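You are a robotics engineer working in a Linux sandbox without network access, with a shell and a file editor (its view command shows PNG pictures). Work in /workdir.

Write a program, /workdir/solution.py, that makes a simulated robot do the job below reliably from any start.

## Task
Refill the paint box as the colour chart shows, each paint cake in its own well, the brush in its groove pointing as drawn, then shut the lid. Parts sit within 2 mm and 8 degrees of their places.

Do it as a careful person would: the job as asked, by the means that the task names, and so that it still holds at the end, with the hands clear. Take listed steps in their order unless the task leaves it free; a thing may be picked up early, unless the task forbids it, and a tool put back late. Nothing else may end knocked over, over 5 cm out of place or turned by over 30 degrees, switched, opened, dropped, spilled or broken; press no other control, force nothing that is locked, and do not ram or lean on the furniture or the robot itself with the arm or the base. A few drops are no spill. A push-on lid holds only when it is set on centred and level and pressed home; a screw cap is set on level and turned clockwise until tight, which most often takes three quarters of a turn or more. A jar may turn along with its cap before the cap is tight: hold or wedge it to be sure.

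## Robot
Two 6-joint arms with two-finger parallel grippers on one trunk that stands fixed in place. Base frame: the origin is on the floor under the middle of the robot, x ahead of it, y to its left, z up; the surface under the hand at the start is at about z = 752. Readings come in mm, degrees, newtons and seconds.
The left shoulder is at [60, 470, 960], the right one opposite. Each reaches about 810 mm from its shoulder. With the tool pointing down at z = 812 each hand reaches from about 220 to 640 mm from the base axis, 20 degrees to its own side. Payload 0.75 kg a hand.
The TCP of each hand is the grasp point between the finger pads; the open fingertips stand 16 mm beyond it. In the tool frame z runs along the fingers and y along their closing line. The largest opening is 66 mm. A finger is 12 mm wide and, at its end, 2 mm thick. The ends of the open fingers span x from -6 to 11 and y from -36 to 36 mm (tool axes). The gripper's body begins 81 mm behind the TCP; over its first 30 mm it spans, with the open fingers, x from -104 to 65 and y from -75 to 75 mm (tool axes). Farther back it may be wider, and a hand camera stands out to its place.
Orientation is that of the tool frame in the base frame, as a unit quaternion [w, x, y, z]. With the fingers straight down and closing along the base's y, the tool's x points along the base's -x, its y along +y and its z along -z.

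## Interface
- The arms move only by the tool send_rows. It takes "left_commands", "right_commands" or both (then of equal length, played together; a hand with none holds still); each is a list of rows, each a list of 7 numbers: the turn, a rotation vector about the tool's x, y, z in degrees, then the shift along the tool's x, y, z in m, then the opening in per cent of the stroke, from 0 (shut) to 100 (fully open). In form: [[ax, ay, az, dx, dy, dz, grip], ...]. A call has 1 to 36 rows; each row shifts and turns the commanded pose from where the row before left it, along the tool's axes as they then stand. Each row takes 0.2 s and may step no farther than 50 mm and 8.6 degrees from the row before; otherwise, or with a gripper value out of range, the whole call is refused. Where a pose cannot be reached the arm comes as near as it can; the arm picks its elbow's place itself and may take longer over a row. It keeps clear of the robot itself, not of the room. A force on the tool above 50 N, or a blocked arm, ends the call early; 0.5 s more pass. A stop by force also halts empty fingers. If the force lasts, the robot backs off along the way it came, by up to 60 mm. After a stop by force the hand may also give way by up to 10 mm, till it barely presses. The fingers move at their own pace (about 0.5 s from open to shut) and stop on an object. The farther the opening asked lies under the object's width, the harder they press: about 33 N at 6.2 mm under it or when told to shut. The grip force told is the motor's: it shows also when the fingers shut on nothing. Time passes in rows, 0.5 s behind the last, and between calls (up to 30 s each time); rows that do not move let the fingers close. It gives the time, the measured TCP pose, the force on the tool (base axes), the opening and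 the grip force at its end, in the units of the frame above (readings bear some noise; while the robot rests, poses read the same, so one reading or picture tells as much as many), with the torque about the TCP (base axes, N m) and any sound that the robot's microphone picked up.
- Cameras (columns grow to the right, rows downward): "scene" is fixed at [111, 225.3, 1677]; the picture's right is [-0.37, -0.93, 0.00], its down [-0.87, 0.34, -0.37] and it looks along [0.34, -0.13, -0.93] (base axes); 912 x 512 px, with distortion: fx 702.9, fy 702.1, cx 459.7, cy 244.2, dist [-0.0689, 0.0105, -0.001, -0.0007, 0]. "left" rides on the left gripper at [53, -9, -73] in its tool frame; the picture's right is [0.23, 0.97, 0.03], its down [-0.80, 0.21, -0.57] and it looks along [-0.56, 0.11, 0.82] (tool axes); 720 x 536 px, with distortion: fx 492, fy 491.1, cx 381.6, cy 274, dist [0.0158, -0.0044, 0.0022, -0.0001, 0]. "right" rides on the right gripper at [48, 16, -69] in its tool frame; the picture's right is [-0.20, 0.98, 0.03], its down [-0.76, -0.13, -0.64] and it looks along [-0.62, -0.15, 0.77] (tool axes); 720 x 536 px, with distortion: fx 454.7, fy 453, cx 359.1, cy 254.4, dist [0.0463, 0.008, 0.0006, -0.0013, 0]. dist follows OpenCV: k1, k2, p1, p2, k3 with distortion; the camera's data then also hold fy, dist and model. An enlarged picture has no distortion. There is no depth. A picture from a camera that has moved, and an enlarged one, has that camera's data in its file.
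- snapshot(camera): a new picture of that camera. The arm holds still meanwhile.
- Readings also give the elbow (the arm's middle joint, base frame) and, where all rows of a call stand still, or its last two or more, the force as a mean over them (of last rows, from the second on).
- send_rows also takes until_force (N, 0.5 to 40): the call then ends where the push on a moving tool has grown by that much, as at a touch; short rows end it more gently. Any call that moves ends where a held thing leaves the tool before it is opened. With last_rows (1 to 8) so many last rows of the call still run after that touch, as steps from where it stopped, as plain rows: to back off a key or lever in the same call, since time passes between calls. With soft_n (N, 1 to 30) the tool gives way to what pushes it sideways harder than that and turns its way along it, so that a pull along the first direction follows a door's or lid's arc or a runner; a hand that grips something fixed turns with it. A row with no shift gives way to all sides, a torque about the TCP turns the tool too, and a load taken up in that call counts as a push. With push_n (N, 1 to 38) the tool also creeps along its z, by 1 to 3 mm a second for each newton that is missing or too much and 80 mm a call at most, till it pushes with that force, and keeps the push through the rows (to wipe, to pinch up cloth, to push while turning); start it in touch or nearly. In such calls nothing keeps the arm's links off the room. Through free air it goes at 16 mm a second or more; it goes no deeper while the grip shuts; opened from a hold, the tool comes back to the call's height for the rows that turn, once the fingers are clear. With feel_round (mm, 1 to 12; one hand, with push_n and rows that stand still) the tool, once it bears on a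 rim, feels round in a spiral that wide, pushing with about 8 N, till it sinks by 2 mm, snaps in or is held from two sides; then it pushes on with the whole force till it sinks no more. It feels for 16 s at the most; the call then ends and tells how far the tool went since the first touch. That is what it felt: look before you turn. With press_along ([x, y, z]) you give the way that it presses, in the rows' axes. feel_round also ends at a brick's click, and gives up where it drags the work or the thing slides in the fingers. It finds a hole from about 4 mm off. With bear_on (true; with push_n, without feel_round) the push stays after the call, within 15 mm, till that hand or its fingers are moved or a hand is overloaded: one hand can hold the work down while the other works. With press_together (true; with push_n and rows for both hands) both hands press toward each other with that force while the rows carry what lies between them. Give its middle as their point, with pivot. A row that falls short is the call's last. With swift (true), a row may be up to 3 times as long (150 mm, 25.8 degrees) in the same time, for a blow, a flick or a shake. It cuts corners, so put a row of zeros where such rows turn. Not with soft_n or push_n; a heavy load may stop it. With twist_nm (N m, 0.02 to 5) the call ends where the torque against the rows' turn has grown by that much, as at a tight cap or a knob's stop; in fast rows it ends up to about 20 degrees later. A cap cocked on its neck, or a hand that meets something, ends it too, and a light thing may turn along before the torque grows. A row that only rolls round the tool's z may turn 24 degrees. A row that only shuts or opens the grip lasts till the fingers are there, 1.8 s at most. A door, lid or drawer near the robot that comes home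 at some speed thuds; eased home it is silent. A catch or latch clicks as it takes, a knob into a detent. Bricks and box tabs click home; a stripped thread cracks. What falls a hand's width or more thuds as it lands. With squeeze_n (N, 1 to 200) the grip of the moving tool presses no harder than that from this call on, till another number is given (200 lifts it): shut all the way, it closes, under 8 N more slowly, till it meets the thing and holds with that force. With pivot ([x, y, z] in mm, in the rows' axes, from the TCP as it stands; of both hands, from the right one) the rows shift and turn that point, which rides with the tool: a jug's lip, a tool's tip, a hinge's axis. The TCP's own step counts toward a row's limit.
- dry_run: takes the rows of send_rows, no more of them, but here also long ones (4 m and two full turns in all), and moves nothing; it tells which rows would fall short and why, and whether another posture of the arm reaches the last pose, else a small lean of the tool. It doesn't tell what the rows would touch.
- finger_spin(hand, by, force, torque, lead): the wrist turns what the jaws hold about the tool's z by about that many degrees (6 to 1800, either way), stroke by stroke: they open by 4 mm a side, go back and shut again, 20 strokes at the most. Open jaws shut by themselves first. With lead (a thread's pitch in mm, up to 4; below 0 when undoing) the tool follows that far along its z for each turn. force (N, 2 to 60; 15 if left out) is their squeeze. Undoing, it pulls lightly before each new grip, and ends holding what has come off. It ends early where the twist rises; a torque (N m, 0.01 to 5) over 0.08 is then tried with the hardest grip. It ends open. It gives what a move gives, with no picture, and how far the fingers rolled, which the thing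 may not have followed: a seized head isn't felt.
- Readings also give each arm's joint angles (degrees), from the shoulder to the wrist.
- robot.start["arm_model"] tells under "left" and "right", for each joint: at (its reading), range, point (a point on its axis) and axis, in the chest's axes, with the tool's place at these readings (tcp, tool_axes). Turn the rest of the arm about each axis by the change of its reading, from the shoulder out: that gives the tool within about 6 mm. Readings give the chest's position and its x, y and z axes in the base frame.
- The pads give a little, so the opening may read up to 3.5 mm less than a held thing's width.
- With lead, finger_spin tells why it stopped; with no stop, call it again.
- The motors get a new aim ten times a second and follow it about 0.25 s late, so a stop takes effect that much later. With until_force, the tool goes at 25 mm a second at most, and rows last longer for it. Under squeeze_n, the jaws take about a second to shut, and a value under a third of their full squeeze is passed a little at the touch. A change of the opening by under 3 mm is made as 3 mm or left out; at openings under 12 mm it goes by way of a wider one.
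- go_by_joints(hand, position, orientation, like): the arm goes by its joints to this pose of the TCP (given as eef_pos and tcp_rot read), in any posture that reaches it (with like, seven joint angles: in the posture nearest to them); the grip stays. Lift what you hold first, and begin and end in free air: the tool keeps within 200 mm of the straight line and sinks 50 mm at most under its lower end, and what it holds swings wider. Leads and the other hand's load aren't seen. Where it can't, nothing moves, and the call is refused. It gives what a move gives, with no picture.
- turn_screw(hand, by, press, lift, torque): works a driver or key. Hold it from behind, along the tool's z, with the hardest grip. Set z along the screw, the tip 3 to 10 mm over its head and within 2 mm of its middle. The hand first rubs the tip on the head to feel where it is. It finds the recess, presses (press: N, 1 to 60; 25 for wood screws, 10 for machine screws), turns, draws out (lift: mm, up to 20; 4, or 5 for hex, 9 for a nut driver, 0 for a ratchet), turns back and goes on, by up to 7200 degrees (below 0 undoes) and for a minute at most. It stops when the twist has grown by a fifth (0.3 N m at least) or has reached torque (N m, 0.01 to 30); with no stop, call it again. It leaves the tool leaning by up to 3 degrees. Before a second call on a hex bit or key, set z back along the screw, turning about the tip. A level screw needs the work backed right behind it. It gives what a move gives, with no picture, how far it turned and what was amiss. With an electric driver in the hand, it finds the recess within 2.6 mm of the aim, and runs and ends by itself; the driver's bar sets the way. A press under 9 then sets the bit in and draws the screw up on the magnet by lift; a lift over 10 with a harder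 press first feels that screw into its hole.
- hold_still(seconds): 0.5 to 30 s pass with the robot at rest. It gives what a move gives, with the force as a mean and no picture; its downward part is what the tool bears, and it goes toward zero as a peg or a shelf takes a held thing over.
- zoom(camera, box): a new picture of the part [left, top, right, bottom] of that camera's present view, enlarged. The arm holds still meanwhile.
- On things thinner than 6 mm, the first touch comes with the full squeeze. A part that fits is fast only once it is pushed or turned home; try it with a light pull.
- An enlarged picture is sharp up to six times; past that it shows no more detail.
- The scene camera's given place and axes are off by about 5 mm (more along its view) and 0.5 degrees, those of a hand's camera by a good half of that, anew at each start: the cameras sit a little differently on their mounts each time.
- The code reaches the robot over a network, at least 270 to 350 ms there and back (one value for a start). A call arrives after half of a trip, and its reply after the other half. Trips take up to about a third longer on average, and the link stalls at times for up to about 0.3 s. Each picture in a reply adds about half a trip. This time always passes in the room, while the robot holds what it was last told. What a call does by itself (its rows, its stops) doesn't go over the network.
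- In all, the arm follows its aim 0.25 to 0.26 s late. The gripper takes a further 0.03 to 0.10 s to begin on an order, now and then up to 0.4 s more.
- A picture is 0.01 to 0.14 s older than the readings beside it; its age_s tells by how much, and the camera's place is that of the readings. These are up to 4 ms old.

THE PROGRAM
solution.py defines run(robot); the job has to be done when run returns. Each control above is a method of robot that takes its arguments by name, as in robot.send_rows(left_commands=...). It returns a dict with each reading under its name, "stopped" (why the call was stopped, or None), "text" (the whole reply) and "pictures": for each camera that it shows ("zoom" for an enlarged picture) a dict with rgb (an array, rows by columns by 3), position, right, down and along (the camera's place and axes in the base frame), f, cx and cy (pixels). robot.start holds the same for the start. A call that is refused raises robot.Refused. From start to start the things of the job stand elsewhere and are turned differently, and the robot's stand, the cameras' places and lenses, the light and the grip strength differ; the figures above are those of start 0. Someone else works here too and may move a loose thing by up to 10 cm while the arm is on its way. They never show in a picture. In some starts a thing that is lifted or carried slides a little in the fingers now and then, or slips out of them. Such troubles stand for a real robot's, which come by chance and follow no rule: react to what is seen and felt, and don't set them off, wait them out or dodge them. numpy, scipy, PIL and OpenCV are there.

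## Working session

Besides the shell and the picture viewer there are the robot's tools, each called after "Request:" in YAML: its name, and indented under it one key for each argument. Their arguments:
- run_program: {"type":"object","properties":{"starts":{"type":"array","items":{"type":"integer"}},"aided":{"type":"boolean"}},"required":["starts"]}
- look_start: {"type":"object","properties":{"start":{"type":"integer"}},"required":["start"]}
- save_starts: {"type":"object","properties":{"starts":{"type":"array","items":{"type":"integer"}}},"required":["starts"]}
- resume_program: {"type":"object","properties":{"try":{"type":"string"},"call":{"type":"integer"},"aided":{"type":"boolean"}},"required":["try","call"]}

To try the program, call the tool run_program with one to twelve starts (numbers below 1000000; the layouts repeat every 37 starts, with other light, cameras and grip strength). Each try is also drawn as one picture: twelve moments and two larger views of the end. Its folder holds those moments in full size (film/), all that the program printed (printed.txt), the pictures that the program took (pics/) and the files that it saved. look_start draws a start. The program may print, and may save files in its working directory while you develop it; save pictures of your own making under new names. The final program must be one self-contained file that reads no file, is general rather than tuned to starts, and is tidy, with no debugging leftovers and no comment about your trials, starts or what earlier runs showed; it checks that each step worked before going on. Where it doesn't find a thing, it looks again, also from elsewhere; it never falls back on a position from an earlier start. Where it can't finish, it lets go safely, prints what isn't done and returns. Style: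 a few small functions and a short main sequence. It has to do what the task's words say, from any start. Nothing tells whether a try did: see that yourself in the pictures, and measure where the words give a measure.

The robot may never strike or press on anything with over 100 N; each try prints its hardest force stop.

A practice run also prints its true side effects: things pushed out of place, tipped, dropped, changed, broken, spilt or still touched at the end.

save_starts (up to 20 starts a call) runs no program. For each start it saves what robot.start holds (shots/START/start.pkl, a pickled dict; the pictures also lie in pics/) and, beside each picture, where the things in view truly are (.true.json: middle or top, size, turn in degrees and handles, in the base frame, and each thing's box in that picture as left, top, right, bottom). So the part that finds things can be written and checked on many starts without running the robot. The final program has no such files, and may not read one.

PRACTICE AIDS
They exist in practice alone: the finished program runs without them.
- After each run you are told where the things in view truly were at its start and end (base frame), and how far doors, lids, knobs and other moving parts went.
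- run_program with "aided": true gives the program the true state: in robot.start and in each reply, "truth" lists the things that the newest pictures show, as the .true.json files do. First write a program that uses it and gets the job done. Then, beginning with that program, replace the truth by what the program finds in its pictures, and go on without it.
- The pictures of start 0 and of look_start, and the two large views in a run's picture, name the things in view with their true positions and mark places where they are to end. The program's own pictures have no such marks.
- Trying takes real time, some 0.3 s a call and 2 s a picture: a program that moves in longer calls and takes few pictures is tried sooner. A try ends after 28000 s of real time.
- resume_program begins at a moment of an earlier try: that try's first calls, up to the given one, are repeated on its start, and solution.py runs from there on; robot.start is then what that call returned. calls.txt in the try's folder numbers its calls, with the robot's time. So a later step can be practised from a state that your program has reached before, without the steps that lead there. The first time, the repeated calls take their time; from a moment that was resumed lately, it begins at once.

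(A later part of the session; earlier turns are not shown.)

```bash
cd /workdir; cat src/base.py src/see.py
```

```text
import collections
import contextlib
import copy
import functools
import itertools

import cv2
import numpy as np
from numpy import radians as rad
from numpy.linalg import inv, norm
from scipy.ndimage import gaussian_filter1d
from scipy.optimize import linear_sum_assignment
from scipy.spatial.transform import Rotation

# ---------------------------------------------------------------- geometry

X, Y, Z = np.eye(3)
from dbg import note, show


def shift(x=0.0, y=0.0, z=0.0):
    pose = np.eye(4)
    pose[:3, 3] = x, y, z
    return pose


def turn(vector):
    pose = np.eye(4)
    pose[:3, :3] = cv2.Rodrigues(np.asarray(vector, float))[0]
    return pose


def motion(vector):
    """The pose for a rotation vector followed by three shifts."""
    return shift(*vector[3:6]) @ turn(vector[:3])


def rotation_of(pose):
    return Rotation.from_matrix(pose[:3, :3]).as_rotvec()


def error_of(pose):
    """Three shifts and three turns in degrees."""
    return np.r_[pose[:3, 3], np.degrees(rotation_of(pose))]


def heading(pose):
    return np.arctan2(pose[1, 0], pose[0, 0])


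def levelled(pose):
    return shift(*pose[:3, 3]) @ turn(Z * heading(pose))


def apply(pose, points):
    return np.asarray(points) @ pose[:3, :3].T + pose[:3, 3]


def unit(vectors):
    return vectors / (norm(vectors, axis=-1, keepdims=True) + 1e-12)


def wrap(angle, period=2 * np.pi):
    return (angle + period / 2) % period - period / 2


def grid(*axes):
    return np.array(list(itertools.product(*axes)), float)


def rectangle(x, y, width, height, z=0.0):
    """Four sides, anticlockwise."""
    corners = [(x + i * width / 2, y + j * height / 2, z) for i, j in ((-1, -1), (1, -1), (1, 1), (-1, 1))]
    return list(zip(corners, corners[1:] + corners[:1]))


def edges_of(segments, spacing, trim):
    """Rows of a point and a direction, spread along line segments."""
    rows = []
    for a, b in np.array(segments, float):
        length, way = norm(b - a), unit(b - a)
        count = max(2, int((length - 2 * trim) / spacing) + 1)
        rows += [np.r_[a + way * t, way] for t in np.linspace(trim, length - trim, count)]
    return np.array(rows)


class Block:
    """A cuboid between two corners given in the frame of a pose."""

    def __init__(self, pose, low, high):
        self.corners = apply(pose, grid(*zip(low, high)))
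        self.to_middle, self.half = shift(*-np.add(low, high) / 2) @ inv(pose), np.subtract(high, low) / 2

    def distances(self, points):
        beyond = abs(apply(self.to_middle, points)) - self.half
        return norm(np.maximum(beyond, 0), axis=-1) + np.minimum(beyond.max(-1), 0)


def clearance(blocks, points):
    return min([block.distances(points).min() for block in blocks], default=np.inf)


def robust_fit(misses, x, spread, widths):
    """Gauss-Newton steps that discount misses beyond each width in turn; x is expected within its spread of 0."""
    for width in widths:
        miss = misses(x)
        slopes = np.stack([(misses(x + step) - miss) / 1e-4 for step in np.eye(len(x)) * 1e-4], 1)
        weighted = slopes.T / (4 * (width**2 + miss**2))
        x = x - np.linalg.solve(weighted @ slopes + np.diag(1 / spread**2), weighted @ miss + x / spread**2)
    return x


# ---------------------------------------------------------------- the robot

UPPER_ARM, FOREARM, HAND, ELBOW_BEND = 305.85, 300.0, 199.75, rad(11.227)
SAG, FRICTION = rad([0, 0.70, 0.55, 0, 0.08, 0]), rad([0.33, 0.47, 0.50, 0.04, 0.05, 0.30])
OPEN, STRETCH = 66.0, 602.0
PLATFORM = Block(np.eye(4), (-400, -700, 700), (176, 700, 842))
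FINGERTIP = np.array([2.8, 0.0, 16.0])
# Cross sections of a finger: z, then the limits in x and in y (y from the finger's inner tip).
FINGER = [(16, (-2.1, 7.74), (-0.08, 1.96)), (-20, (-15.0, 15.0), (3.5, 17.7)), (-50, (-25.5, 25), (6, 29))]


class Trouble(Exception):
    """A step did not work out."""


def finger_sections(opening, side):
    return [(grid(xs, ys, [z]) + Y * opening / 2) * [1, side, 1] for z, xs, ys in FINGER]


class Arm:
    """One arm. Its poses are true ones: the readings corrected by the calibrated joint offsets."""

    def __init__(self, robot, side):
        self.robot, self.side = robot, side
        self.sign = 1 if side == "left" else -1
        self.shoulder = np.array([60.0, 470.0 * self.sign, 959.95])
        self.offset = np.zeros(6)
        self.trim = np.zeros((3, 6))
        self.opening = OPEN
        self.aim = None
        self.floor, self.drift = 0.0, np.zeros(2)
        self.clicks = 0
        self.white = np.full(3, 170.0)
        self.held, self.load = None, np.zeros((0, 3))
        self.read(robot.start)
        self.given_mount = inv(self.forward(self.joints)) @ camera_pose(robot.start["pictures"][side])
        self.mount = self.given_mount

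    def forward(self, q):
        swing = turn(Z * q[0])
        elbow = self.shoulder + (swing @ turn(Y * (q[1] + ELBOW_BEND)))[:3, 2] * UPPER_ARM
        wrist = shift(*elbow) @ swing @ turn(Y * (q[1] + q[2])) @ shift(z=FOREARM)
        return wrist @ turn(Z * q[3]) @ turn(Y * q[4]) @ turn(Z * q[5]) @ shift(z=HAND)

    def reach(self, pose):
        return apply(pose, -Z * HAND) - self.shoulder

    def solve(self, pose):
        w = self.reach(pose)
        bend = np.arccos(np.clip((w @ w - UPPER_ARM**2 - FOREARM**2) / (2 * UPPER_ARM * FOREARM), -1, 1))
        lift = np.arctan2(norm(w[:2]), w[2]) - np.arctan2(FOREARM * np.sin(bend), UPPER_ARM + FOREARM * np.cos(bend))
        swing = np.arctan2(w[1], w[0])
        r = (turn(Z * swing) @ turn(Y * (lift + bend))).T @ pose
        return np.array([swing, lift - ELBOW_BEND, bend + ELBOW_BEND, np.arctan2(r[1, 2], r[0, 2]),
                         np.arccos(np.clip(r[2, 2], -1, 1)), np.arctan2(r[2, 1], -r[2, 0])])

    def read(self, reply):
        self.reply = reply
        mirror = np.array([-self.sign, 1, 1, -self.sign, 1, -self.sign])
        q = rad(np.delete(reply[self.side + "_joint angles"], 2)) * mirror
        # The tool's position is read more finely than the angles.
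        slopes = np.array([(self.forward(q + step) - self.forward(q))[:3, 3] / 1e-4 for step in np.eye(6) * 1e-4]).T
        self.joints = q + np.linalg.pinv(slopes) @ (reply[self.side + "_eef_pos"] - self.forward(q)[:3, 3])
        self.width = float(reply[self.side + "_grip_width"])

    @property
    def pose(self):
        return self.forward(self.joints + self.offset)

    def lead(self, q, way):
        """How far the aim must lead joints that move this way (-1, 0 or 1 each), against sag and friction."""
        elbow_load = np.sin(q[1] + q[2])
        load = np.array([1, np.sin(q[1] + ELBOW_BEND) + elbow_load, elbow_load, 1, 1, 1])
        return (FRICTION * way - SAG) * load + self.trim[way + 1, range(6)]

    def call(self, control, **arguments):
        try:
            self.read(control(**arguments))
            self.clicks += "click" in str(self.reply.get("heard"))
            hindrance = self.reply["stopped"]
        except self.robot.Refused as refusal:
            hindrance = refusal
        if hindrance:
            self.aim = None
            raise Trouble(f"the {self.side} arm was stopped: {hindrance}")

    def anchor(self):
        """Give the arm an absolute aim, from which rows can be counted."""
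        aim = self.forward(self.joints + self.lead(self.joints, np.zeros(6, int)))
        quaternion = np.roll(Rotation.from_matrix(aim[:3, :3]).as_quat(), 1)
        self.call(self.robot.go_by_joints, hand=self.side, position=aim[:3, 3].tolist(), orientation=quaternion.tolist(),
                  like=[float(angle) for angle in self.reply[self.side + "_joint angles"]])
        self.aim = aim

    def send(self, steps, **options):
        rows = [np.r_[np.degrees(rotation_of(step)), step[:3, 3] / 1000, np.clip(self.opening / OPEN * 100, 0, 100)].tolist()
                for step in steps]
        for first in range(0, len(rows), 36):
            self.call(self.robot.send_rows, **{self.side + "_commands": rows[first:first + 36]}, **options)

    def within_reach(self, pose):
        """The pose, drawn level towards the shoulder if the arm is too short for it."""
        reach = self.reach(pose)
        return shift(*-max(0, norm(reach[:2]) - np.sqrt(STRETCH**2 - reach[2] ** 2)) * unit(reach[:2])) @ pose

    def between(self, a, b, part):
        """Joints on the straight way between two poses; the wrist rolls evenly and within its range."""
        roll = self.solve(a)[5] * (1 - part) + self.solve(b)[5] * part
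        pose = a * (1 - part) + b * part
        pose[:3, 2] = unit(pose[:3, 2])
        return np.r_[self.solve(self.within_reach(pose))[:5], roll]

    def leg(self, a, b, speed):
        """Joints for each row from pose a to pose b, slowing down at the end."""
        parts = np.linspace(0, 1, 9)
        poses = [self.forward(self.between(a, b, part)) for part in parts]
        steps = [inv(p) @ q for p, q in zip(poses, poses[1:])]
        rows = np.cumsum([0] + [max(norm(s[:3, 3]) / 38, norm(rotation_of(s)) / rad(6.3)) / speed for s in steps])
        to_go = np.r_[0, 0.04, 0.15, 0.4, np.arange(1, rows[-1])]
        return [self.between(a, b, np.interp(rows[-1] - d, rows, parts)) for d in to_go[::-1] if d <= rows[-1]]

    def drive(self, path, **options):
        """Follow true joint angles, aiming ahead of them by the sag and the friction."""
        if self.aim is None:
            self.anchor()
        path = np.array(path) - self.offset
        last, way, steps = self.joints, np.zeros(6, int), []
        for q in path:
            moved = abs(q - last) > rad(0.04)
            way, last = np.where(moved, np.sign(q - last), way).astype(int), np.where(moved, q, last)
            aim = self.forward(q + self.lead(q, way))
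            step = error_of(inv(self.aim) @ aim)
            for rows in range(int(max(norm(step[:3]) / 48, norm(step[3:]) / 8.3)) + 1, 0, -1):
                step = error_of(inv(self.aim) @ aim) / rows
                steps.append(shift(*step[:3]) @ turn(rad(step[3:])))
                self.aim = self.aim @ steps[-1]
        self.send(steps, **options)
        if abs(path[-1] - self.joints).max() > rad(0.9):
            note("   re-anchor", np.degrees(path[-1] - self.joints))
            self.aim = None
        else:
            self.trim[way + 1, range(6)] += 0.12 * abs(way) * np.clip(path[-1] - self.joints, -rad(0.3), rad(0.3))

    def move(self, *poses, speed=1.0):
        stops = [self.pose, *poses]
        self.drive([q for a, b in zip(stops, stops[1:]) for q in self.leg(a, b, speed)])

    def lower(self, goal, frame=np.eye(4), play=np.inf):
        """Come down on a pose, and again while a frame that rides with the tool is off by more than the play.

        Coming from above and slightly outside takes up the joints' friction, so that a press from there goes straight down.
        """
        beyond, above = np.zeros(3), shift(*0.7 * unit(self.reach(goal)[:2]), 8) @ goal
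        for attempt in range(10):
            self.move(shift(*beyond) @ above, shift(*beyond) @ goal, speed=0.4)
            miss = error_of(inv(goal @ frame) @ self.pose @ frame)
            note("   settle", miss)
            if (abs(miss[:3]) < play).all() or (self.pose - goal)[2, 3] > 4:
                return
            beyond += (goal - self.pose)[:3, 3] / (attempt + 6)

    def press(self, force=2.5, slide=np.zeros(3)):
        """Creep straight down until the hand bears on something with this force, above the joints' friction."""
        for _ in range(3):
            height, axes = self.pose[2, 3], self.pose[:3, :3]
            rows = 6 + int(norm(slide) / 3)
            self.send([shift(*slide @ axes / rows)] * rows, push_n=force, press_along=(-self.forward(self.joints)[2, :3]).tolist())
            self.aim = None
            note("   press", height - self.pose[2, 3], np.array(self.reply[self.side + "_ft_force"]), self.width)
            if self.reply[self.side + "_ft_force"][2] > 5 or height - self.pose[2, 3] < 7:
                return

    def grip(self, opening, **options):
        """Move the fingers while the hand stays put. A part that turns between them may interrupt the call."""
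        for _ in range(3):
            self.drive([self.joints + self.offset])
            self.opening = opening
            with contextlib.suppress(Trouble):
                return self.send([np.eye(4)] * 2, **options)

    def hold(self, pose, block):
        """Note that something is held at a pose in the tool's frame, and what room it takes."""
        self.held, self.load = pose, block.corners

    def release(self, opening):
        self.held, self.load = None, np.zeros((0, 3))
        self.grip(opening)

    def lift(self, height):
        self.move(shift(z=height) @ self.pose, speed=0.5)

    def fingertips(self):
        return apply(self.pose, np.vstack([finger_sections(self.width, side)[0] for side in (1, -1)]))

    def look(self):
        return Picture(self, self.robot.snapshot(camera=self.side)["pictures"][self.side])


# ---------------------------------------------------------------- pictures

def camera_pose(data):
    axes = Rotation.from_matrix(np.c_[data["right"], data["down"], data["along"]])
    return motion(np.r_[axes.as_rotvec(), data["position"]])


def smooth(image, sigma):
    """Gaussian blur that passes over hidden (NaN) pixels and keeps them hidden."""
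    seen = np.isfinite(image).astype(np.float32)
    return cv2.GaussianBlur(np.nan_to_num(image), (0, 0), sigma) / (cv2.GaussianBlur(seen, (0, 0), sigma) + 1e-6) + 0 * image


class Picture:
    """An undistorted hand camera picture. What the fingers hide reads as NaN."""

    def __init__(self, arm, data):
        self.arm, self.width = arm, arm.width
        self.joints = arm.solve(camera_pose(data) @ inv(arm.given_mount))
        self.f = data["f"]
        self.lens = np.array([[data["f"], 0, data["cx"]], [0, data.get("fy", data["f"]), data["cy"]], [0, 0, 1.0]])
        maps = cv2.initUndistortRectifyMap(self.lens, np.array(data.get("dist", np.zeros(5)), float), None, self.lens,
                                           data["rgb"].shape[1::-1], cv2.CV_32FC1)
        self.rgb = cv2.remap(data["rgb"], *maps, cv2.INTER_CUBIC, borderMode=cv2.BORDER_REPLICATE)
        self.hide_fingers()
        if len(arm.load):
            self.hide(apply(inv(arm.mount), arm.load))

    @property
    def tool(self):
        return self.arm.forward(self.joints + self.arm.offset)

    @property
    def pose(self):
        return self.tool @ self.arm.mount

    def pixels(self, points):
        """Where points of the camera's frame lie in the picture."""
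        return (points / np.maximum(points[..., 2:], 1e-3)) @ self.lens[:2].T

    def hide(self, points, margin=5):
        hull = cv2.convexHull(np.clip(self.pixels(points), -9999, 9999).round().astype(np.int32))
        cv2.fillConvexPoly(self.hidden, hull, 1)
        cv2.polylines(self.hidden, [hull], True, 1, margin)
        self.image.cache_clear()

    def hide_fingers(self):
< truncated lines 358-502 >
...urn(Z * facing) @ turn(X * CHART_LEAN)
        score, place = best_match(contrast(picture.flat(plane, (950, 380), 5), 4), template, 5)
        matches.append((score, plane @ place))
    fits = [picture.fit(pose, CHART_EDGES, (12, 8, 4, 2)) for _, pose in sorted(matches, key=lambda m: -m[0])[:2]]
    pose = max(fits, key=lambda f: f[1])[0]
    fits += [picture.fit(pose @ shift(x=side * 62.2), CHART_EDGES, (4, 2)) for side in (-1, 1)]
    return max(fits, key=lambda f: f[1] - f[2])


def search_box(scene, picture, around, size, angles):
    """How well the wells' pattern shows near a pose; then the fitted pose and its shares of matched and missed edges."""
    step = 2.5 * scene.scale
    image = contrast(picture.flat(around, size, step), 4)
    score, place, angle = max(((*best_match(image, pattern(WELLS, WELL, scene.well_colours, (130, 72), 2.5, angle), step), angle)
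                               for angle in rad(angles)), key=lambda match: match[0])
    edges, freedom = WELL_EDGES * scene.scale, (2, 2, 10, 50, 50, 50)
    pose = picture.fit(around @ place @ turn(Z * angle), edges, (4, 3, 2), freedom)[0]
    alike = [pose @ shift(x * scene.scale) @ turn(Z * flip) for x, flip in grid((0, -20, 20), (0, np.pi))]
    pose = min(alike, key=lambda box: box_mismatch(scene, picture, box))
    return box_mismatch(scene, picture, pose), *picture.fit(pose, edges, (2, 1), freedom)


def well_colours(scene, picture, box):
    """The colour in each well as a share of the tray's white; NaN where hidden."""
    inside = np.c_[WELLS, np.full(12, -1.5)][:, None] + grid((-3, 0, 3), range(-9, 10, 3), [0])
    walls = picture.colours(box, grid(range(-60, 61, 20), range(-24, 25, 6), [0]) * scene.scale, 0.7)
    return np.median(picture.colours(box, inside * scene.scale), axis=1) / np.nanpercentile(walls, 70, axis=0)


def box_mismatch(scene, picture, box):
    difference = np.sqrt(well_colours(scene, picture, box)) - np.sqrt(scene.well_colours)
    return np.nan_to_num(np.nanmean(norm(difference - 0.6 * difference.mean(1, keepdims=True), axis=1)), nan=1)


def oddness(scene, picture, plane, size, step):
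    """How each spot's colour differs from the table round it, weighted, with the weight as a fourth channel.

    A change of shade counts less than one of hue, and glare has little weight.
    """
    flat, eye = picture.flat(plane, size, step), (inv(plane) @ picture.pose)[:3, 3]
    for block in [PLATFORM, scene.chart_block(), scene.shell_block(), scene.lid_blocks()[0]]:
        rays = apply(inv(plane), block.corners) - eye
        covered = eye[:2] + rays[:, :2] * eye[2] / np.clip(-rays[:, 2:], 5, eye[2])
        hull = cv2.convexHull((covered / step + np.array(flat.shape[1::-1]) / 2).round().astype(np.int32))
        cv2.polylines(cv2.fillConvexPoly(flat, hull, (np.nan,) * 3), [hull], True, (np.nan,) * 3, 3)
    filled = np.nan_to_num(np.where(np.isnan(flat), np.nanmedian(flat[::4, ::4], axis=(0, 1)), flat))
    table = np.float32(cv2.medianBlur(filled.astype(np.uint8), int(25 / step) * 2 + 1))
    ratio = np.log((flat + 20) / (table + 20))
    weight = np.maximum((table / picture.arm.white).mean(2, keepdims=True), 0.45) ** -6 * np.isfinite(flat[..., :1])
    return np.float32(np.dstack([weight * np.nan_to_num(ratio - 0.5 * ratio.mean(2, keepdims=True)), weight]))


def patch(middle, size, angle, half):
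    """A filter that takes the mean over a rectangle, given in a frame turned by an angle."""
    xy = np.dstack(np.meshgrid(*[np.arange(-half, half + 1) * STEP] * 2)) @ turn(Z * angle)[:2, :2]
    mask = np.clip((np.array(size) / 2 - abs(xy - middle)) / STEP + 0.5, 0, 1).prod(2)
    return np.float32(mask / mask.sum())


def cake_scores(odd, angle):
    """How much a cake's outline stands out where it does so least."""
    colour = unit(cv2.filter2D(odd, -1, patch((0, 0), (8, 23), angle, 9)))
    borders = [((2.5 * i, 6 * j), (11 * i, 6 * j), (4, 11)) for i in (-1, 1) for j in (-1, 1)]
    borders += [((0, 10 * j), (0, 19.5 * j), (8, 4)) for j in (-1, 1)]
    return np.min([(cv2.filter2D(odd, -1, patch(inner, size, angle, 15) - patch(outer, size, angle, 15)) * colour).sum(2)
                   for inner, outer, size in borders], axis=0)


def brush_scores(odd, angle):
    """How much a red handle and a golden ferrule stand out."""
    scores = []
    for x, length, hue in ((-21, 36, (0.8, -0.5, -0.3)), (13, 24, (0.45, 0.35, -0.8))):
        tint = odd @ np.float32(hue)
        sides = sum(patch((x, y), (length, 3), angle, 28) for y in (-7, 7)) / 2
        scores.append(cv2.filter2D(np.minimum(tint, 0.5), -1, patch((x, 0), (length, 3), angle, 28)) - cv2.filter2D(abs(tint), -1, sides))
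    return np.minimum(*scores) + 0.3 * sum(scores)


def spot(scene, pictures, plane, size, scorer, angles, count, radius=np.inf):
    """The places on a plane that look most like a thing, as (score, pose), the best first."""
    step = STEP * scene.scale
    total = sum(oddness(scene, picture, plane, size, step) for picture in pictures)
    odd = total[..., :3] / (total[..., 3:] + 1e-6)
    scores = np.array([scorer(odd, angle) for angle in angles])
    unrest = np.where(total[..., 3] > 0, np.minimum(norm(odd, axis=2), 0.12), 0.12)
    best, places = scores.max(0) * (cv2.blur(1 - unrest / 0.12, (29, 29), borderType=cv2.BORDER_CONSTANT) / 0.55), []
    offsets = np.dstack(np.meshgrid(*[(np.arange(n) - (n - 1) / 2) * step for n in best.shape[::-1]]))
    best[norm(offsets, axis=2) > radius] = -1
    for _ in range(count):
        _, score, _, (x, y) = cv2.minMaxLoc(best)
        places.append((score, plane @ shift(*offsets[y, x]) @ turn(Z * angles[scores[:, y, x].argmax()])))
        cv2.circle(best, (x, y), 9, -1, -1)
    return places


def tone(colour):
    """A colour, as a share of white, on a scale where like distances look alike."""
    logs = np.log(colour + 0.12)
    return logs - 0.7 * logs.mean(-1, keepdims=True)


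class Cake:
    """A paint cake: x across it, y along it, z up. Its pose is None while its place is unknown."""

    angles, scores = rad(range(0, 180, 12)), staticmethod(cake_scores)
    ways_round, skews, leans, bare = (0, 180), (0, -14, 14, -28, 28), (0,), 3.4
    play, slack = np.array([0.55, 0.7, 1.5]), np.array([0.7, 1.4])
    face, shown = grid(np.linspace(-0.25, 0.25, 5), np.linspace(-0.3, 0.3, 7), [0.5]), staticmethod(copy.copy)

    def __init__(self, scene, well):
        self.name, self.well, self.colour = f"paint cake {well + 1}", well, 1.1 * scene.palette[well]
        self.size = CAKE * scene.scale
        self.grips = [(0, self.size[1]), (90, self.size[0])]
        self.seat = shift(*WELLS[well] * scene.scale, self.size[2] / 2)
        self.pose, self.last_seen, self.looks, self.done = None, None, None, False

    def edges(self, eye):
        """The edges of the rounded block that show from an eye in its own frame."""
        half, rows = self.size / 2 - CAKE_ROUNDING, []
        for axis, i, j in itertools.product(range(3), (-1, 1), (-1, 1)):
            outward, way = np.roll([0, i, j], axis), np.eye(3)[axis]
            faces = (eye * outward > half).sum()
            if faces:
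                bulge = outward if faces == 2 else np.cross(way, eye - half * outward)
                middle = half * outward + unit(bulge) * np.sign(bulge @ outward) * CAKE_ROUNDING
                rows.append(edges_of([(middle - half * way, middle + half * way)], 1.0 * faces, 0.7))
        return np.vstack(rows)


class Brush:
    """The brush: x points to its tip."""

    name, angles, scores = "the brush", rad(range(0, 360, 5)), staticmethod(brush_scores)
    ways_round, skews, leans, bare = (0,), (0, -15, 15, -30, 30, -45, 45, -60, 60), (0, -6, 6, -12, 12), 0.0
    play, slack = np.array([0.5, 0.7, 1.5]), np.array([0.45, 1.3])
    face, shown = grid(np.linspace(-0.4, -0.1, 7), [0], [0]), staticmethod(Picture.hues)
    colour = np.array([0.75, 0.2, 0.17])

    def __init__(self, scene, direction):
        self.scale, self.size = scene.scale, np.array([81, 5.3, 5.3]) * scene.scale
        self.grips = [(0, self.size[1]), (180, self.size[1])]
        self.seat = shift(*GROOVE * scene.scale, self.size[2] / 2) @ turn(Z * direction)
        self.pose, self.last_seen, self.looks, self.done = None, None, None, False

    def edges(self, eye):
        side = unit(np.cross(X, eye))
        front = np.cross(side, X)
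        flanks = [[X * x + sign * radius * side for x, radius in piece] for piece in BRUSH[:2] for sign in (-1, 1)]
        rings = [[X * x + radius * (0.93 * front + sign * 0.5 * side) for sign in (-1, 1)] for x, radius in BRUSH[1]]
        butt = X * BRUSH[0][0][0] + 1.7 * np.sign(eye[0] - BRUSH[0][0][0]) * front
        return np.r_[edges_of(flanks, 1.5, 2), edges_of(rings + [[butt - side, butt + side]], 0.3, 0)] * self.scale


def body(part, pose):
    return Block(pose, -part.size / 2, part.size / 2)


def outline(part, picture, pose):
    return part.edges((inv(pose) @ picture.pose)[:3, 3])


def colour_of(part, picture, pose):
    return np.nanmedian(picture.colours(pose, part.face * part.size), axis=0) / picture.arm.white


def patchiness(part, picture, pose):
    """How much the colour varies over a part's face."""
    logs = np.log(picture.colours(pose, part.face * part.size) / picture.arm.white + 0.12)
    return np.nanpercentile(norm(logs - np.nanmedian(logs, axis=0), axis=1), 80)


def mismatch(part, colour):
    return np.nan_to_num(norm(tone(colour) - tone(part.colour)), nan=1)


def stands_out(part, picture, pose):
    """How much a part's colour differs from that of most of its surroundings."""
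    around = picture.colours(pose, edges_of(rectangle(0, 0, *part.size[:2] + 10), 3, 0)[:, :3]) / picture.arm.white
    return np.nanpercentile(norm(np.log((around + 0.12) / (colour_of(part, picture, pose) + 0.12)), axis=1), 25)


def fit_part(part, picture, pose, span, depth=1.0):
    """A part that lies level within a span of a pose: its fitted pose and its shares of matched and missed edges."""
    picture, steps, turns = part.shown(picture), np.arange(-span, span + 0.1, 0.8), np.linspace(-4, 4, 5) / part.size.max()
    pose = picture.slide(pose, outline(part, picture, pose)[::2], grid([0], [0], turns, steps, steps, [0]))
    freedom = (0.01, 0.01, 5, 5, 5, depth)
    return picture.fit(pose, outline(part, picture, pose), (1.3, 1.0, 0.8, 0.6), freedom, signed=False, tolerance=1.0)


def search_part(scene, part, picture, near):
    """The best fit of a part of this kind within a few centimetres of a pose."""
    window = (part.size.max() + 90,) * 2
    places = spot(scene, [picture], levelled(near), window, part.scores, part.angles, 2, 25)
    return max((fit_part(part, picture, pose, 11) for pose in [near] + [pose for _, pose in places]), key=lambda fit: fit[1])


def calibrate_mount(arm, pictures):
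    """Place the hand camera by the outline of the open fingers against the pictures' mean."""
    sides = []
    for side in (1, -1):
        outline = (FINGER_OUTLINE + Y * pictures[0].width / 2) * [1, side, 1]
        sides += list(outline[:, ::side])
    mean = copy.copy(pictures[0])
    mean.rgb, mean.hidden = sum(np.float32(p.rgb) for p in pictures) / len(pictures), 0 * mean.hidden
    tool, matched, _ = mean.fit(mean.tool, edges_of(sides, 1.2, 1.2), (8, 6, 4, 2, 1, 0.6), (0.3, 0.3, 0.3, 4, 4, 4))
    if matched > 0.7:
        arm.mount = inv(tool) @ mean.pose
    for picture in pictures:
        picture.hide_fingers()
    return matched


def read_chart(scene, sightings):
    """Take each camera's white and the twelve colours from the chart; returns the angle at which the brush is drawn."""
    swatches = np.c_[SWATCHES, np.zeros(12)][:, None] + grid((-10, 0, 10), range(-12, 25, 6), [0])
    ends = np.array([grid(np.arange(40, 101, 10) * side, [DRAWN_BRUSH], [0]) for side in (-1, 1)])
    whites, colours, redness = {arm: [] for arm in scene.arms}, [], []
    for _, picture, view, _ in sightings:
        chart = picture.pose @ view
        white = np.nanmedian(picture.colours(chart, grid(np.arange(-2, 3) * 62.2, (-60, -40, 30, 60), [0])), axis=0)
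        whites[picture.arm].append(white)
        colours.append(np.median(picture.colours(chart, swatches), axis=1) / white)
        redness.append(tone(picture.colours(chart, ends) / white) @ (1, -1, 0))
    for arm in scene.arms:
        arm.white = np.nanmedian(whites[arm], axis=0)
    scene.palette = np.nanmedian(colours, axis=0)
    left, right = (np.array(redness) > 0.6).sum((0, 2))
    if np.isnan(scene.palette).any() or left == right:
        raise Trouble("the colour chart could not be read")
    note("brush drawn", left, right)
    return np.pi if right > left else 0.0


class Scene:
    """What is known about the table and the things on it."""

    def __init__(self, robot):
        self.arms = [Arm(robot, "left"), Arm(robot, "right")]
        self.chart = self.box = self.home = self.table = None
        self.scale, self.lid = 1.0, rad(122)
        self.busy = self.palette = None
        self.parts = []
        self.well_colours = STAINS.copy()

    def loose(self):
        return [part for part in self.parts if part.pose is not None and not part.done]

    def chart_block(self):
        return Block(self.chart, (-213, -158, -150), (213, 154, 3))

    def shell_block(self):
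        return Block(self.box, *np.array(SHELL) * self.scale)

    def lid_frame(self, angle):
        """y runs from the hinge to the lid's free edge, z out of its inner face."""
        return self.box @ shift(*HINGE * self.scale) @ turn(X * (np.pi - angle))

    def lid_blocks(self):
        return [Block(self.lid_frame(self.lid), *np.array(limits) * self.scale) for limits in LID]

    def calibrate(self, sightings):
        """Fit the joint offsets, the poses of chart and box and the box's scale to all sightings of them."""
        corners = {"chart": grid((-150, 150), (-60, 60), [0]), "box": grid((-60, 60), (-40, 40), [0])}
        chart, box = levelled(self.chart), np.eye(4) if self.box is None else levelled(self.box)
        spread = np.r_[rad([1.5, 1.5, 1.5, 3, 3, 3] * 2), [0.3, 60, 60, 60] * 2, rad(0.2), 0.05]

        def misses(x):
            self.arms[0].offset, self.arms[1].offset = x[:6], x[6:12]
            self.chart = chart @ motion(np.r_[0, 0, x[12:16]]) @ turn(X * (CHART_LEAN + x[20]))
            poses, sizes = {"chart": self.chart, "box": box @ motion(np.r_[0, 0, x[16:20]])}, {"chart": 1, "box": 1 + x[21]}
            self.box, self.scale = None if self.box is None else poses["box"], sizes["box"]
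            return np.concatenate([(apply(picture.pose, apply(view, corners[kind]) * sizes[kind])
                                    - apply(poses[kind], corners[kind] * sizes[kind])).ravel() * matched
                                   for kind, picture, view, matched in sightings])

        start = np.r_[self.arms[0].offset, self.arms[1].offset, np.zeros(10)]
        return np.median(abs(misses(robust_fit(misses, start, spread, (5, 3, 2, 1, 0.5, 0.5, 0.4, 0.4)))))
```

```bash
cd /workdir; sed -n 355,439p src/base.py; sed -n 1,66p src/see.py
```

```text
        self.image.cache_clear()

    def hide_fingers(self):
        self.hidden = np.zeros(self.rgb.shape[:2], np.uint8)
        for side in (1, -1):
            sections = apply(inv(self.arm.mount), finger_sections(self.width, side))
            for pair in zip(sections, sections[1:]):
                self.hide(np.vstack(pair))

    def hues(self):
        """The same picture without its light and shade."""
        other, logs = copy.copy(self), np.log(cv2.GaussianBlur(np.float32(self.rgb), (0, 0), 0.6) + 6)
        other.rgb = 128 + 100 * (logs - logs.mean(2, keepdims=True))
        return other

    @functools.lru_cache(maxsize=6)
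    def image(self, blur):
        image = cv2.GaussianBlur(self.rgb.astype(np.float32), (0, 0), blur)
        image[self.hidden > 0] = np.nan
        return image

    def at(self, pixels, blur=0.7):
        where = np.clip(pixels, -9, 9999).astype(np.float32).reshape(-1, pixels.shape[-2], 2)
        colours = cv2.remap(self.image(blur), where, None, cv2.INTER_LINEAR, borderValue=(np.nan,) * 3)
        return colours.reshape(*pixels.shape[:-1], 3)

    def colours(self, pose, points, blur=1.5):
        return self.at(self.pixels(apply(inv(self.pose) @ pose, points)), blur)

    def flat(self, plane, size, step):
        """The x-y plane of a pose seen square on, with its origin in the middle."""
        w, h = int(size[0] / step), int(size[1] / step)
        to_camera = (inv(self.pose) @ plane)[:3, [0, 1, 3]] @ [[step, 0, step * (1 - w) / 2], [0, step, step * (1 - h) / 2], [0, 0, 1]]
        flat = cv2.warpPerspective(self.image(0.7 if step < 2 else 1.5), self.lens @ to_camera, (w, h),
                                   flags=cv2.INTER_LINEAR | cv2.WARP_INVERSE_MAP, borderValue=(np.nan,) * 3)
        flat[np.add.outer(np.arange(h) * to_camera[2, 1], np.arange(w) * to_camera[2, 0]) + to_camera[2, 2] < 20] = np.nan
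        return flat

    def find_edges(self, view, edges, reach, signed):
        """Search across each model edge for the steepest step (from dark on its left to light, if signed)."""
        points = apply(view, edges[:, :3])
        start = self.pixels(points)
        across = unit(self.pixels(apply(view, edges[:, :3] + 0.1 * edges[:, 3:])) - start)[:, ::-1] * [-1, 1]
        span = np.maximum(reach * self.f / np.maximum(points[:, 2], 20), 2.5)
        offsets = np.linspace(-1, 1, 31) * span[:, None]
        profile = self.at(start[:, None] + across[:, None] * offsets[..., None], 0.7 if np.median(span) < 12 else 1.5)
        slope = np.gradient(profile, axis=1) / (span[:, None, None] / 15)
        slope = slope.mean(2) if signed else np.sqrt((slope**2).mean(2))
        seen = np.isfinite(slope).all(1)
        slope = gaussian_filter1d(np.nan_to_num(slope), np.clip(8 / np.median(span), 0.6, 3), axis=1)
        peak = slope.argmax(1)
        found = seen & (peak > 0) & (peak < 30) & (slope.max(1) > 2)
        rows, peak = np.arange(len(peak)), np.clip(peak, 1, 29)
        a, b, c = slope[rows, peak - 1], slope[rows, peak], slope[rows, peak + 1]
        offset = offsets[rows, peak] + span / 15 * np.clip((a - c) / (2 * (a - 2 * b + c) - 1e-9), -1, 1)
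        return start + across * offset[:, None], across, seen, found

    def slide(self, pose, edges, moves, gap=0.5):
        """Of small moves (rows of a rotation vector and shifts), the one that lays the edges on the most colour steps."""
        view = inv(self.pose) @ pose
        start = self.pixels(apply(view, edges[:, :3]))
        across = unit(self.pixels(apply(view, edges[:, :3] + 0.1 * edges[:, 3:])) - start)[:, ::-1] * [-1, 1]
        across *= max(1, gap * self.f / max(view[2, 3], 20))
        points = edges[:, :3] @ Rotation.from_rotvec(-moves[:, :3]).as_matrix() + moves[:, None, 3:]
        pixels = self.pixels(apply(view, points))
        steps = norm(self.at(pixels + across) - self.at(pixels - across), axis=2)
        return pose @ motion(moves[np.nan_to_num(steps / (steps + 15), nan=0.4).sum(1).argmax()])

    def fit(self, pose, edges, reaches, freedom=(10, 10, 10, 50, 50, 50), signed=True, tolerance=0.7):
        """Fit a model's edges to the picture; freedom is how far it may turn (degrees) and shift.

        Returns the pose and the shares of the edges that match and that are in view but do not.
        """
        view, change = inv(self.pose) @ pose, np.zeros(6)
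        spread = np.r_[rad(freedom[:3]), freedom[3:]]
        scale = self.f / max(np.median(apply(view, edges[:, :3])[:, 2]), 20)
        for reach in reaches:
            pixels, across, seen, found = self.find_edges(view @ motion(change), edges, reach, signed)

            def misses(change):
                return ((self.pixels(apply(view @ motion(change), edges[found, :3])) - pixels[found]) * across[found]).sum(1)

            change = robust_fit(misses, change, spread, np.maximum(0.35, reach * scale * np.array([0.3, 0.2, 0.15, 0.1, 0.1])))
        matched = (abs(misses(change)) < tolerance).sum() / len(edges)
        return pose @ motion(change), matched, seen.mean() - matched
from base import *
import warnings
warnings.filterwarnings('ignore', category=RuntimeWarning)

# ---------------------------------------------------------------- the things

# The box, at a well pitch of 20: x runs along the rows, y towards the hinge, z up from the tray.
WELLS = np.array([(20.0 * (column - 2.5), y) for y in (15.9, -15.9) for column in range(6)])
WELL = (13.38, 29.8)
TRAY_HEIGHT = 15.0
SHELL = ((-71.5, -50, -15), (71.5, 42, 3))
HINGE = np.array([0, 41.3, 2.3])
LID = [((-71, 0, -6), (71, 90.4, 2)), ((-13, 87, 0), (13, 91.5, 6))]
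STAINS = np.array([(45, 43, 42), (42, 37, 7), (44, 32, 29), (38, 22, 25), (25, 26, 33), (11, 22, 33),
                   (17, 31, 14), (11, 18, 16), (40, 37, 30), (40, 34, 32), (34, 33, 32), (28, 28, 29)]) / 100
WELL_EDGES = edges_of([side for well in WELLS for side in rectangle(*well, *WELL)], 2.5, 2.5)
LID_EDGES = edges_of(rectangle(0, 45.2, 142, 90.4, -5.7), 4, 6)
CAKE, CAKE_ROUNDING = np.array([11.55, 27.0, 7.4]), 1.0
# The brush: x points to its tip. Handle, ferrule and hairs as (from x, to x), with the radius at each end.
BRUSH = [((-40.85, 2.3), (-0.7, 2.65)), ((-0.7, 2.65), (28.2, 1.7)), ((28.2, 1.7), (36.0, 1.4))]
GROOVE = np.array([-0.6, -37.55])
STEP = 1.5
# The chart: x to the right, y up the sheet, from its middle.
SWATCHES = np.array([(62.2 * (column - 2.5), y) for y in (44.9, -48.0) for column in range(6)])
SWATCH = (37.55, 66.4)
CHART_LEAN, CHART_HEIGHT, DRAWN_BRUSH, TABLE_EDGE = rad(60.4), 135.3, -122.5, -292
CHART_EDGES = np.r_[edges_of([side for swatch in SWATCHES for side in rectangle(*swatch, *SWATCH)], 7, 5),
                    edges_of(rectangle(0, -25, 387, 228)[1::2], 6, 12)]
FINGER_OUTLINE = np.array([[(14.97, 17.66, -20), (7.74, 1.96, 16)], [(7.74, -0.08, 16), (-2.1, -0.08, 16)],
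                           [(-2.1, -0.08, 16), (-16.73, 3.96, -25)]])


def contrast(image, sigma):
    """How much lighter or darker than its surroundings each pixel is, from -1 to 1; 0 where hidden."""
    return np.nan_to_num(np.clip(4 * ((image + 5) / (smooth(image, sigma) + 5) - 1), -1, 1))


def pattern(places, size, colours, extent, step, angle=0.0):
    """The contrast picture of coloured rectangles on white, within an extent, turned by an angle."""
    half = (abs(turn(Z * angle)[:2, :2]) @ extent / step / 2).astype(int)
    xy = np.dstack(np.meshgrid(*[np.arange(-h, h + 1) * step for h in half])) @ turn(Z * angle)[:2, :2]
    image = np.ones((*xy.shape[:2], 3), np.float32)
    for place, colour in zip(places, colours):
        image += np.clip((np.array(size) / 2 - abs(xy - place)) / step + 0.5, 0, 1).prod(2)[..., None] * (colour - 1)
    inside = (abs(xy) <= np.array(extent) / 2).all(2)
    image[~inside] = np.nan
    image = contrast(200 * image, 4)
    image[inside] -= image[inside].mean(0)
    return image / abs(image).sum()


def best_match(image, template, step):
    scores = cv2.matchTemplate(image, template, cv2.TM_CCORR)
    _, score, _, place = cv2.minMaxLoc(scores)
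    return score, shift(*(place - (np.array(scores.shape[::-1]) - 1) / 2) * step)


def search_chart(picture):
    """The chart's pose in a picture and how well it fits, with no guess to start from."""
    template = pattern(SWATCHES, SWATCH, np.full((12, 3), 0.3), (380, 176), 5)
    matches = []
    for distance, facing in grid(range(420, 800, 28), rad([-108, -90, -72])):
        plane = shift(distance, 160, 885) @ turn(Z * facing) @ turn(X * CHART_LEAN)
        score, place = best_match(contrast(picture.flat(plane, (950, 380), 5), 4), template, 5)
        matches.append((score, plane @ place))
    fits = [picture.fit(pose, CHART_EDGES, (12, 8, 4, 2)) for _, pose in sorted(matches, key=lambda m: -m[0])[:2]]
```

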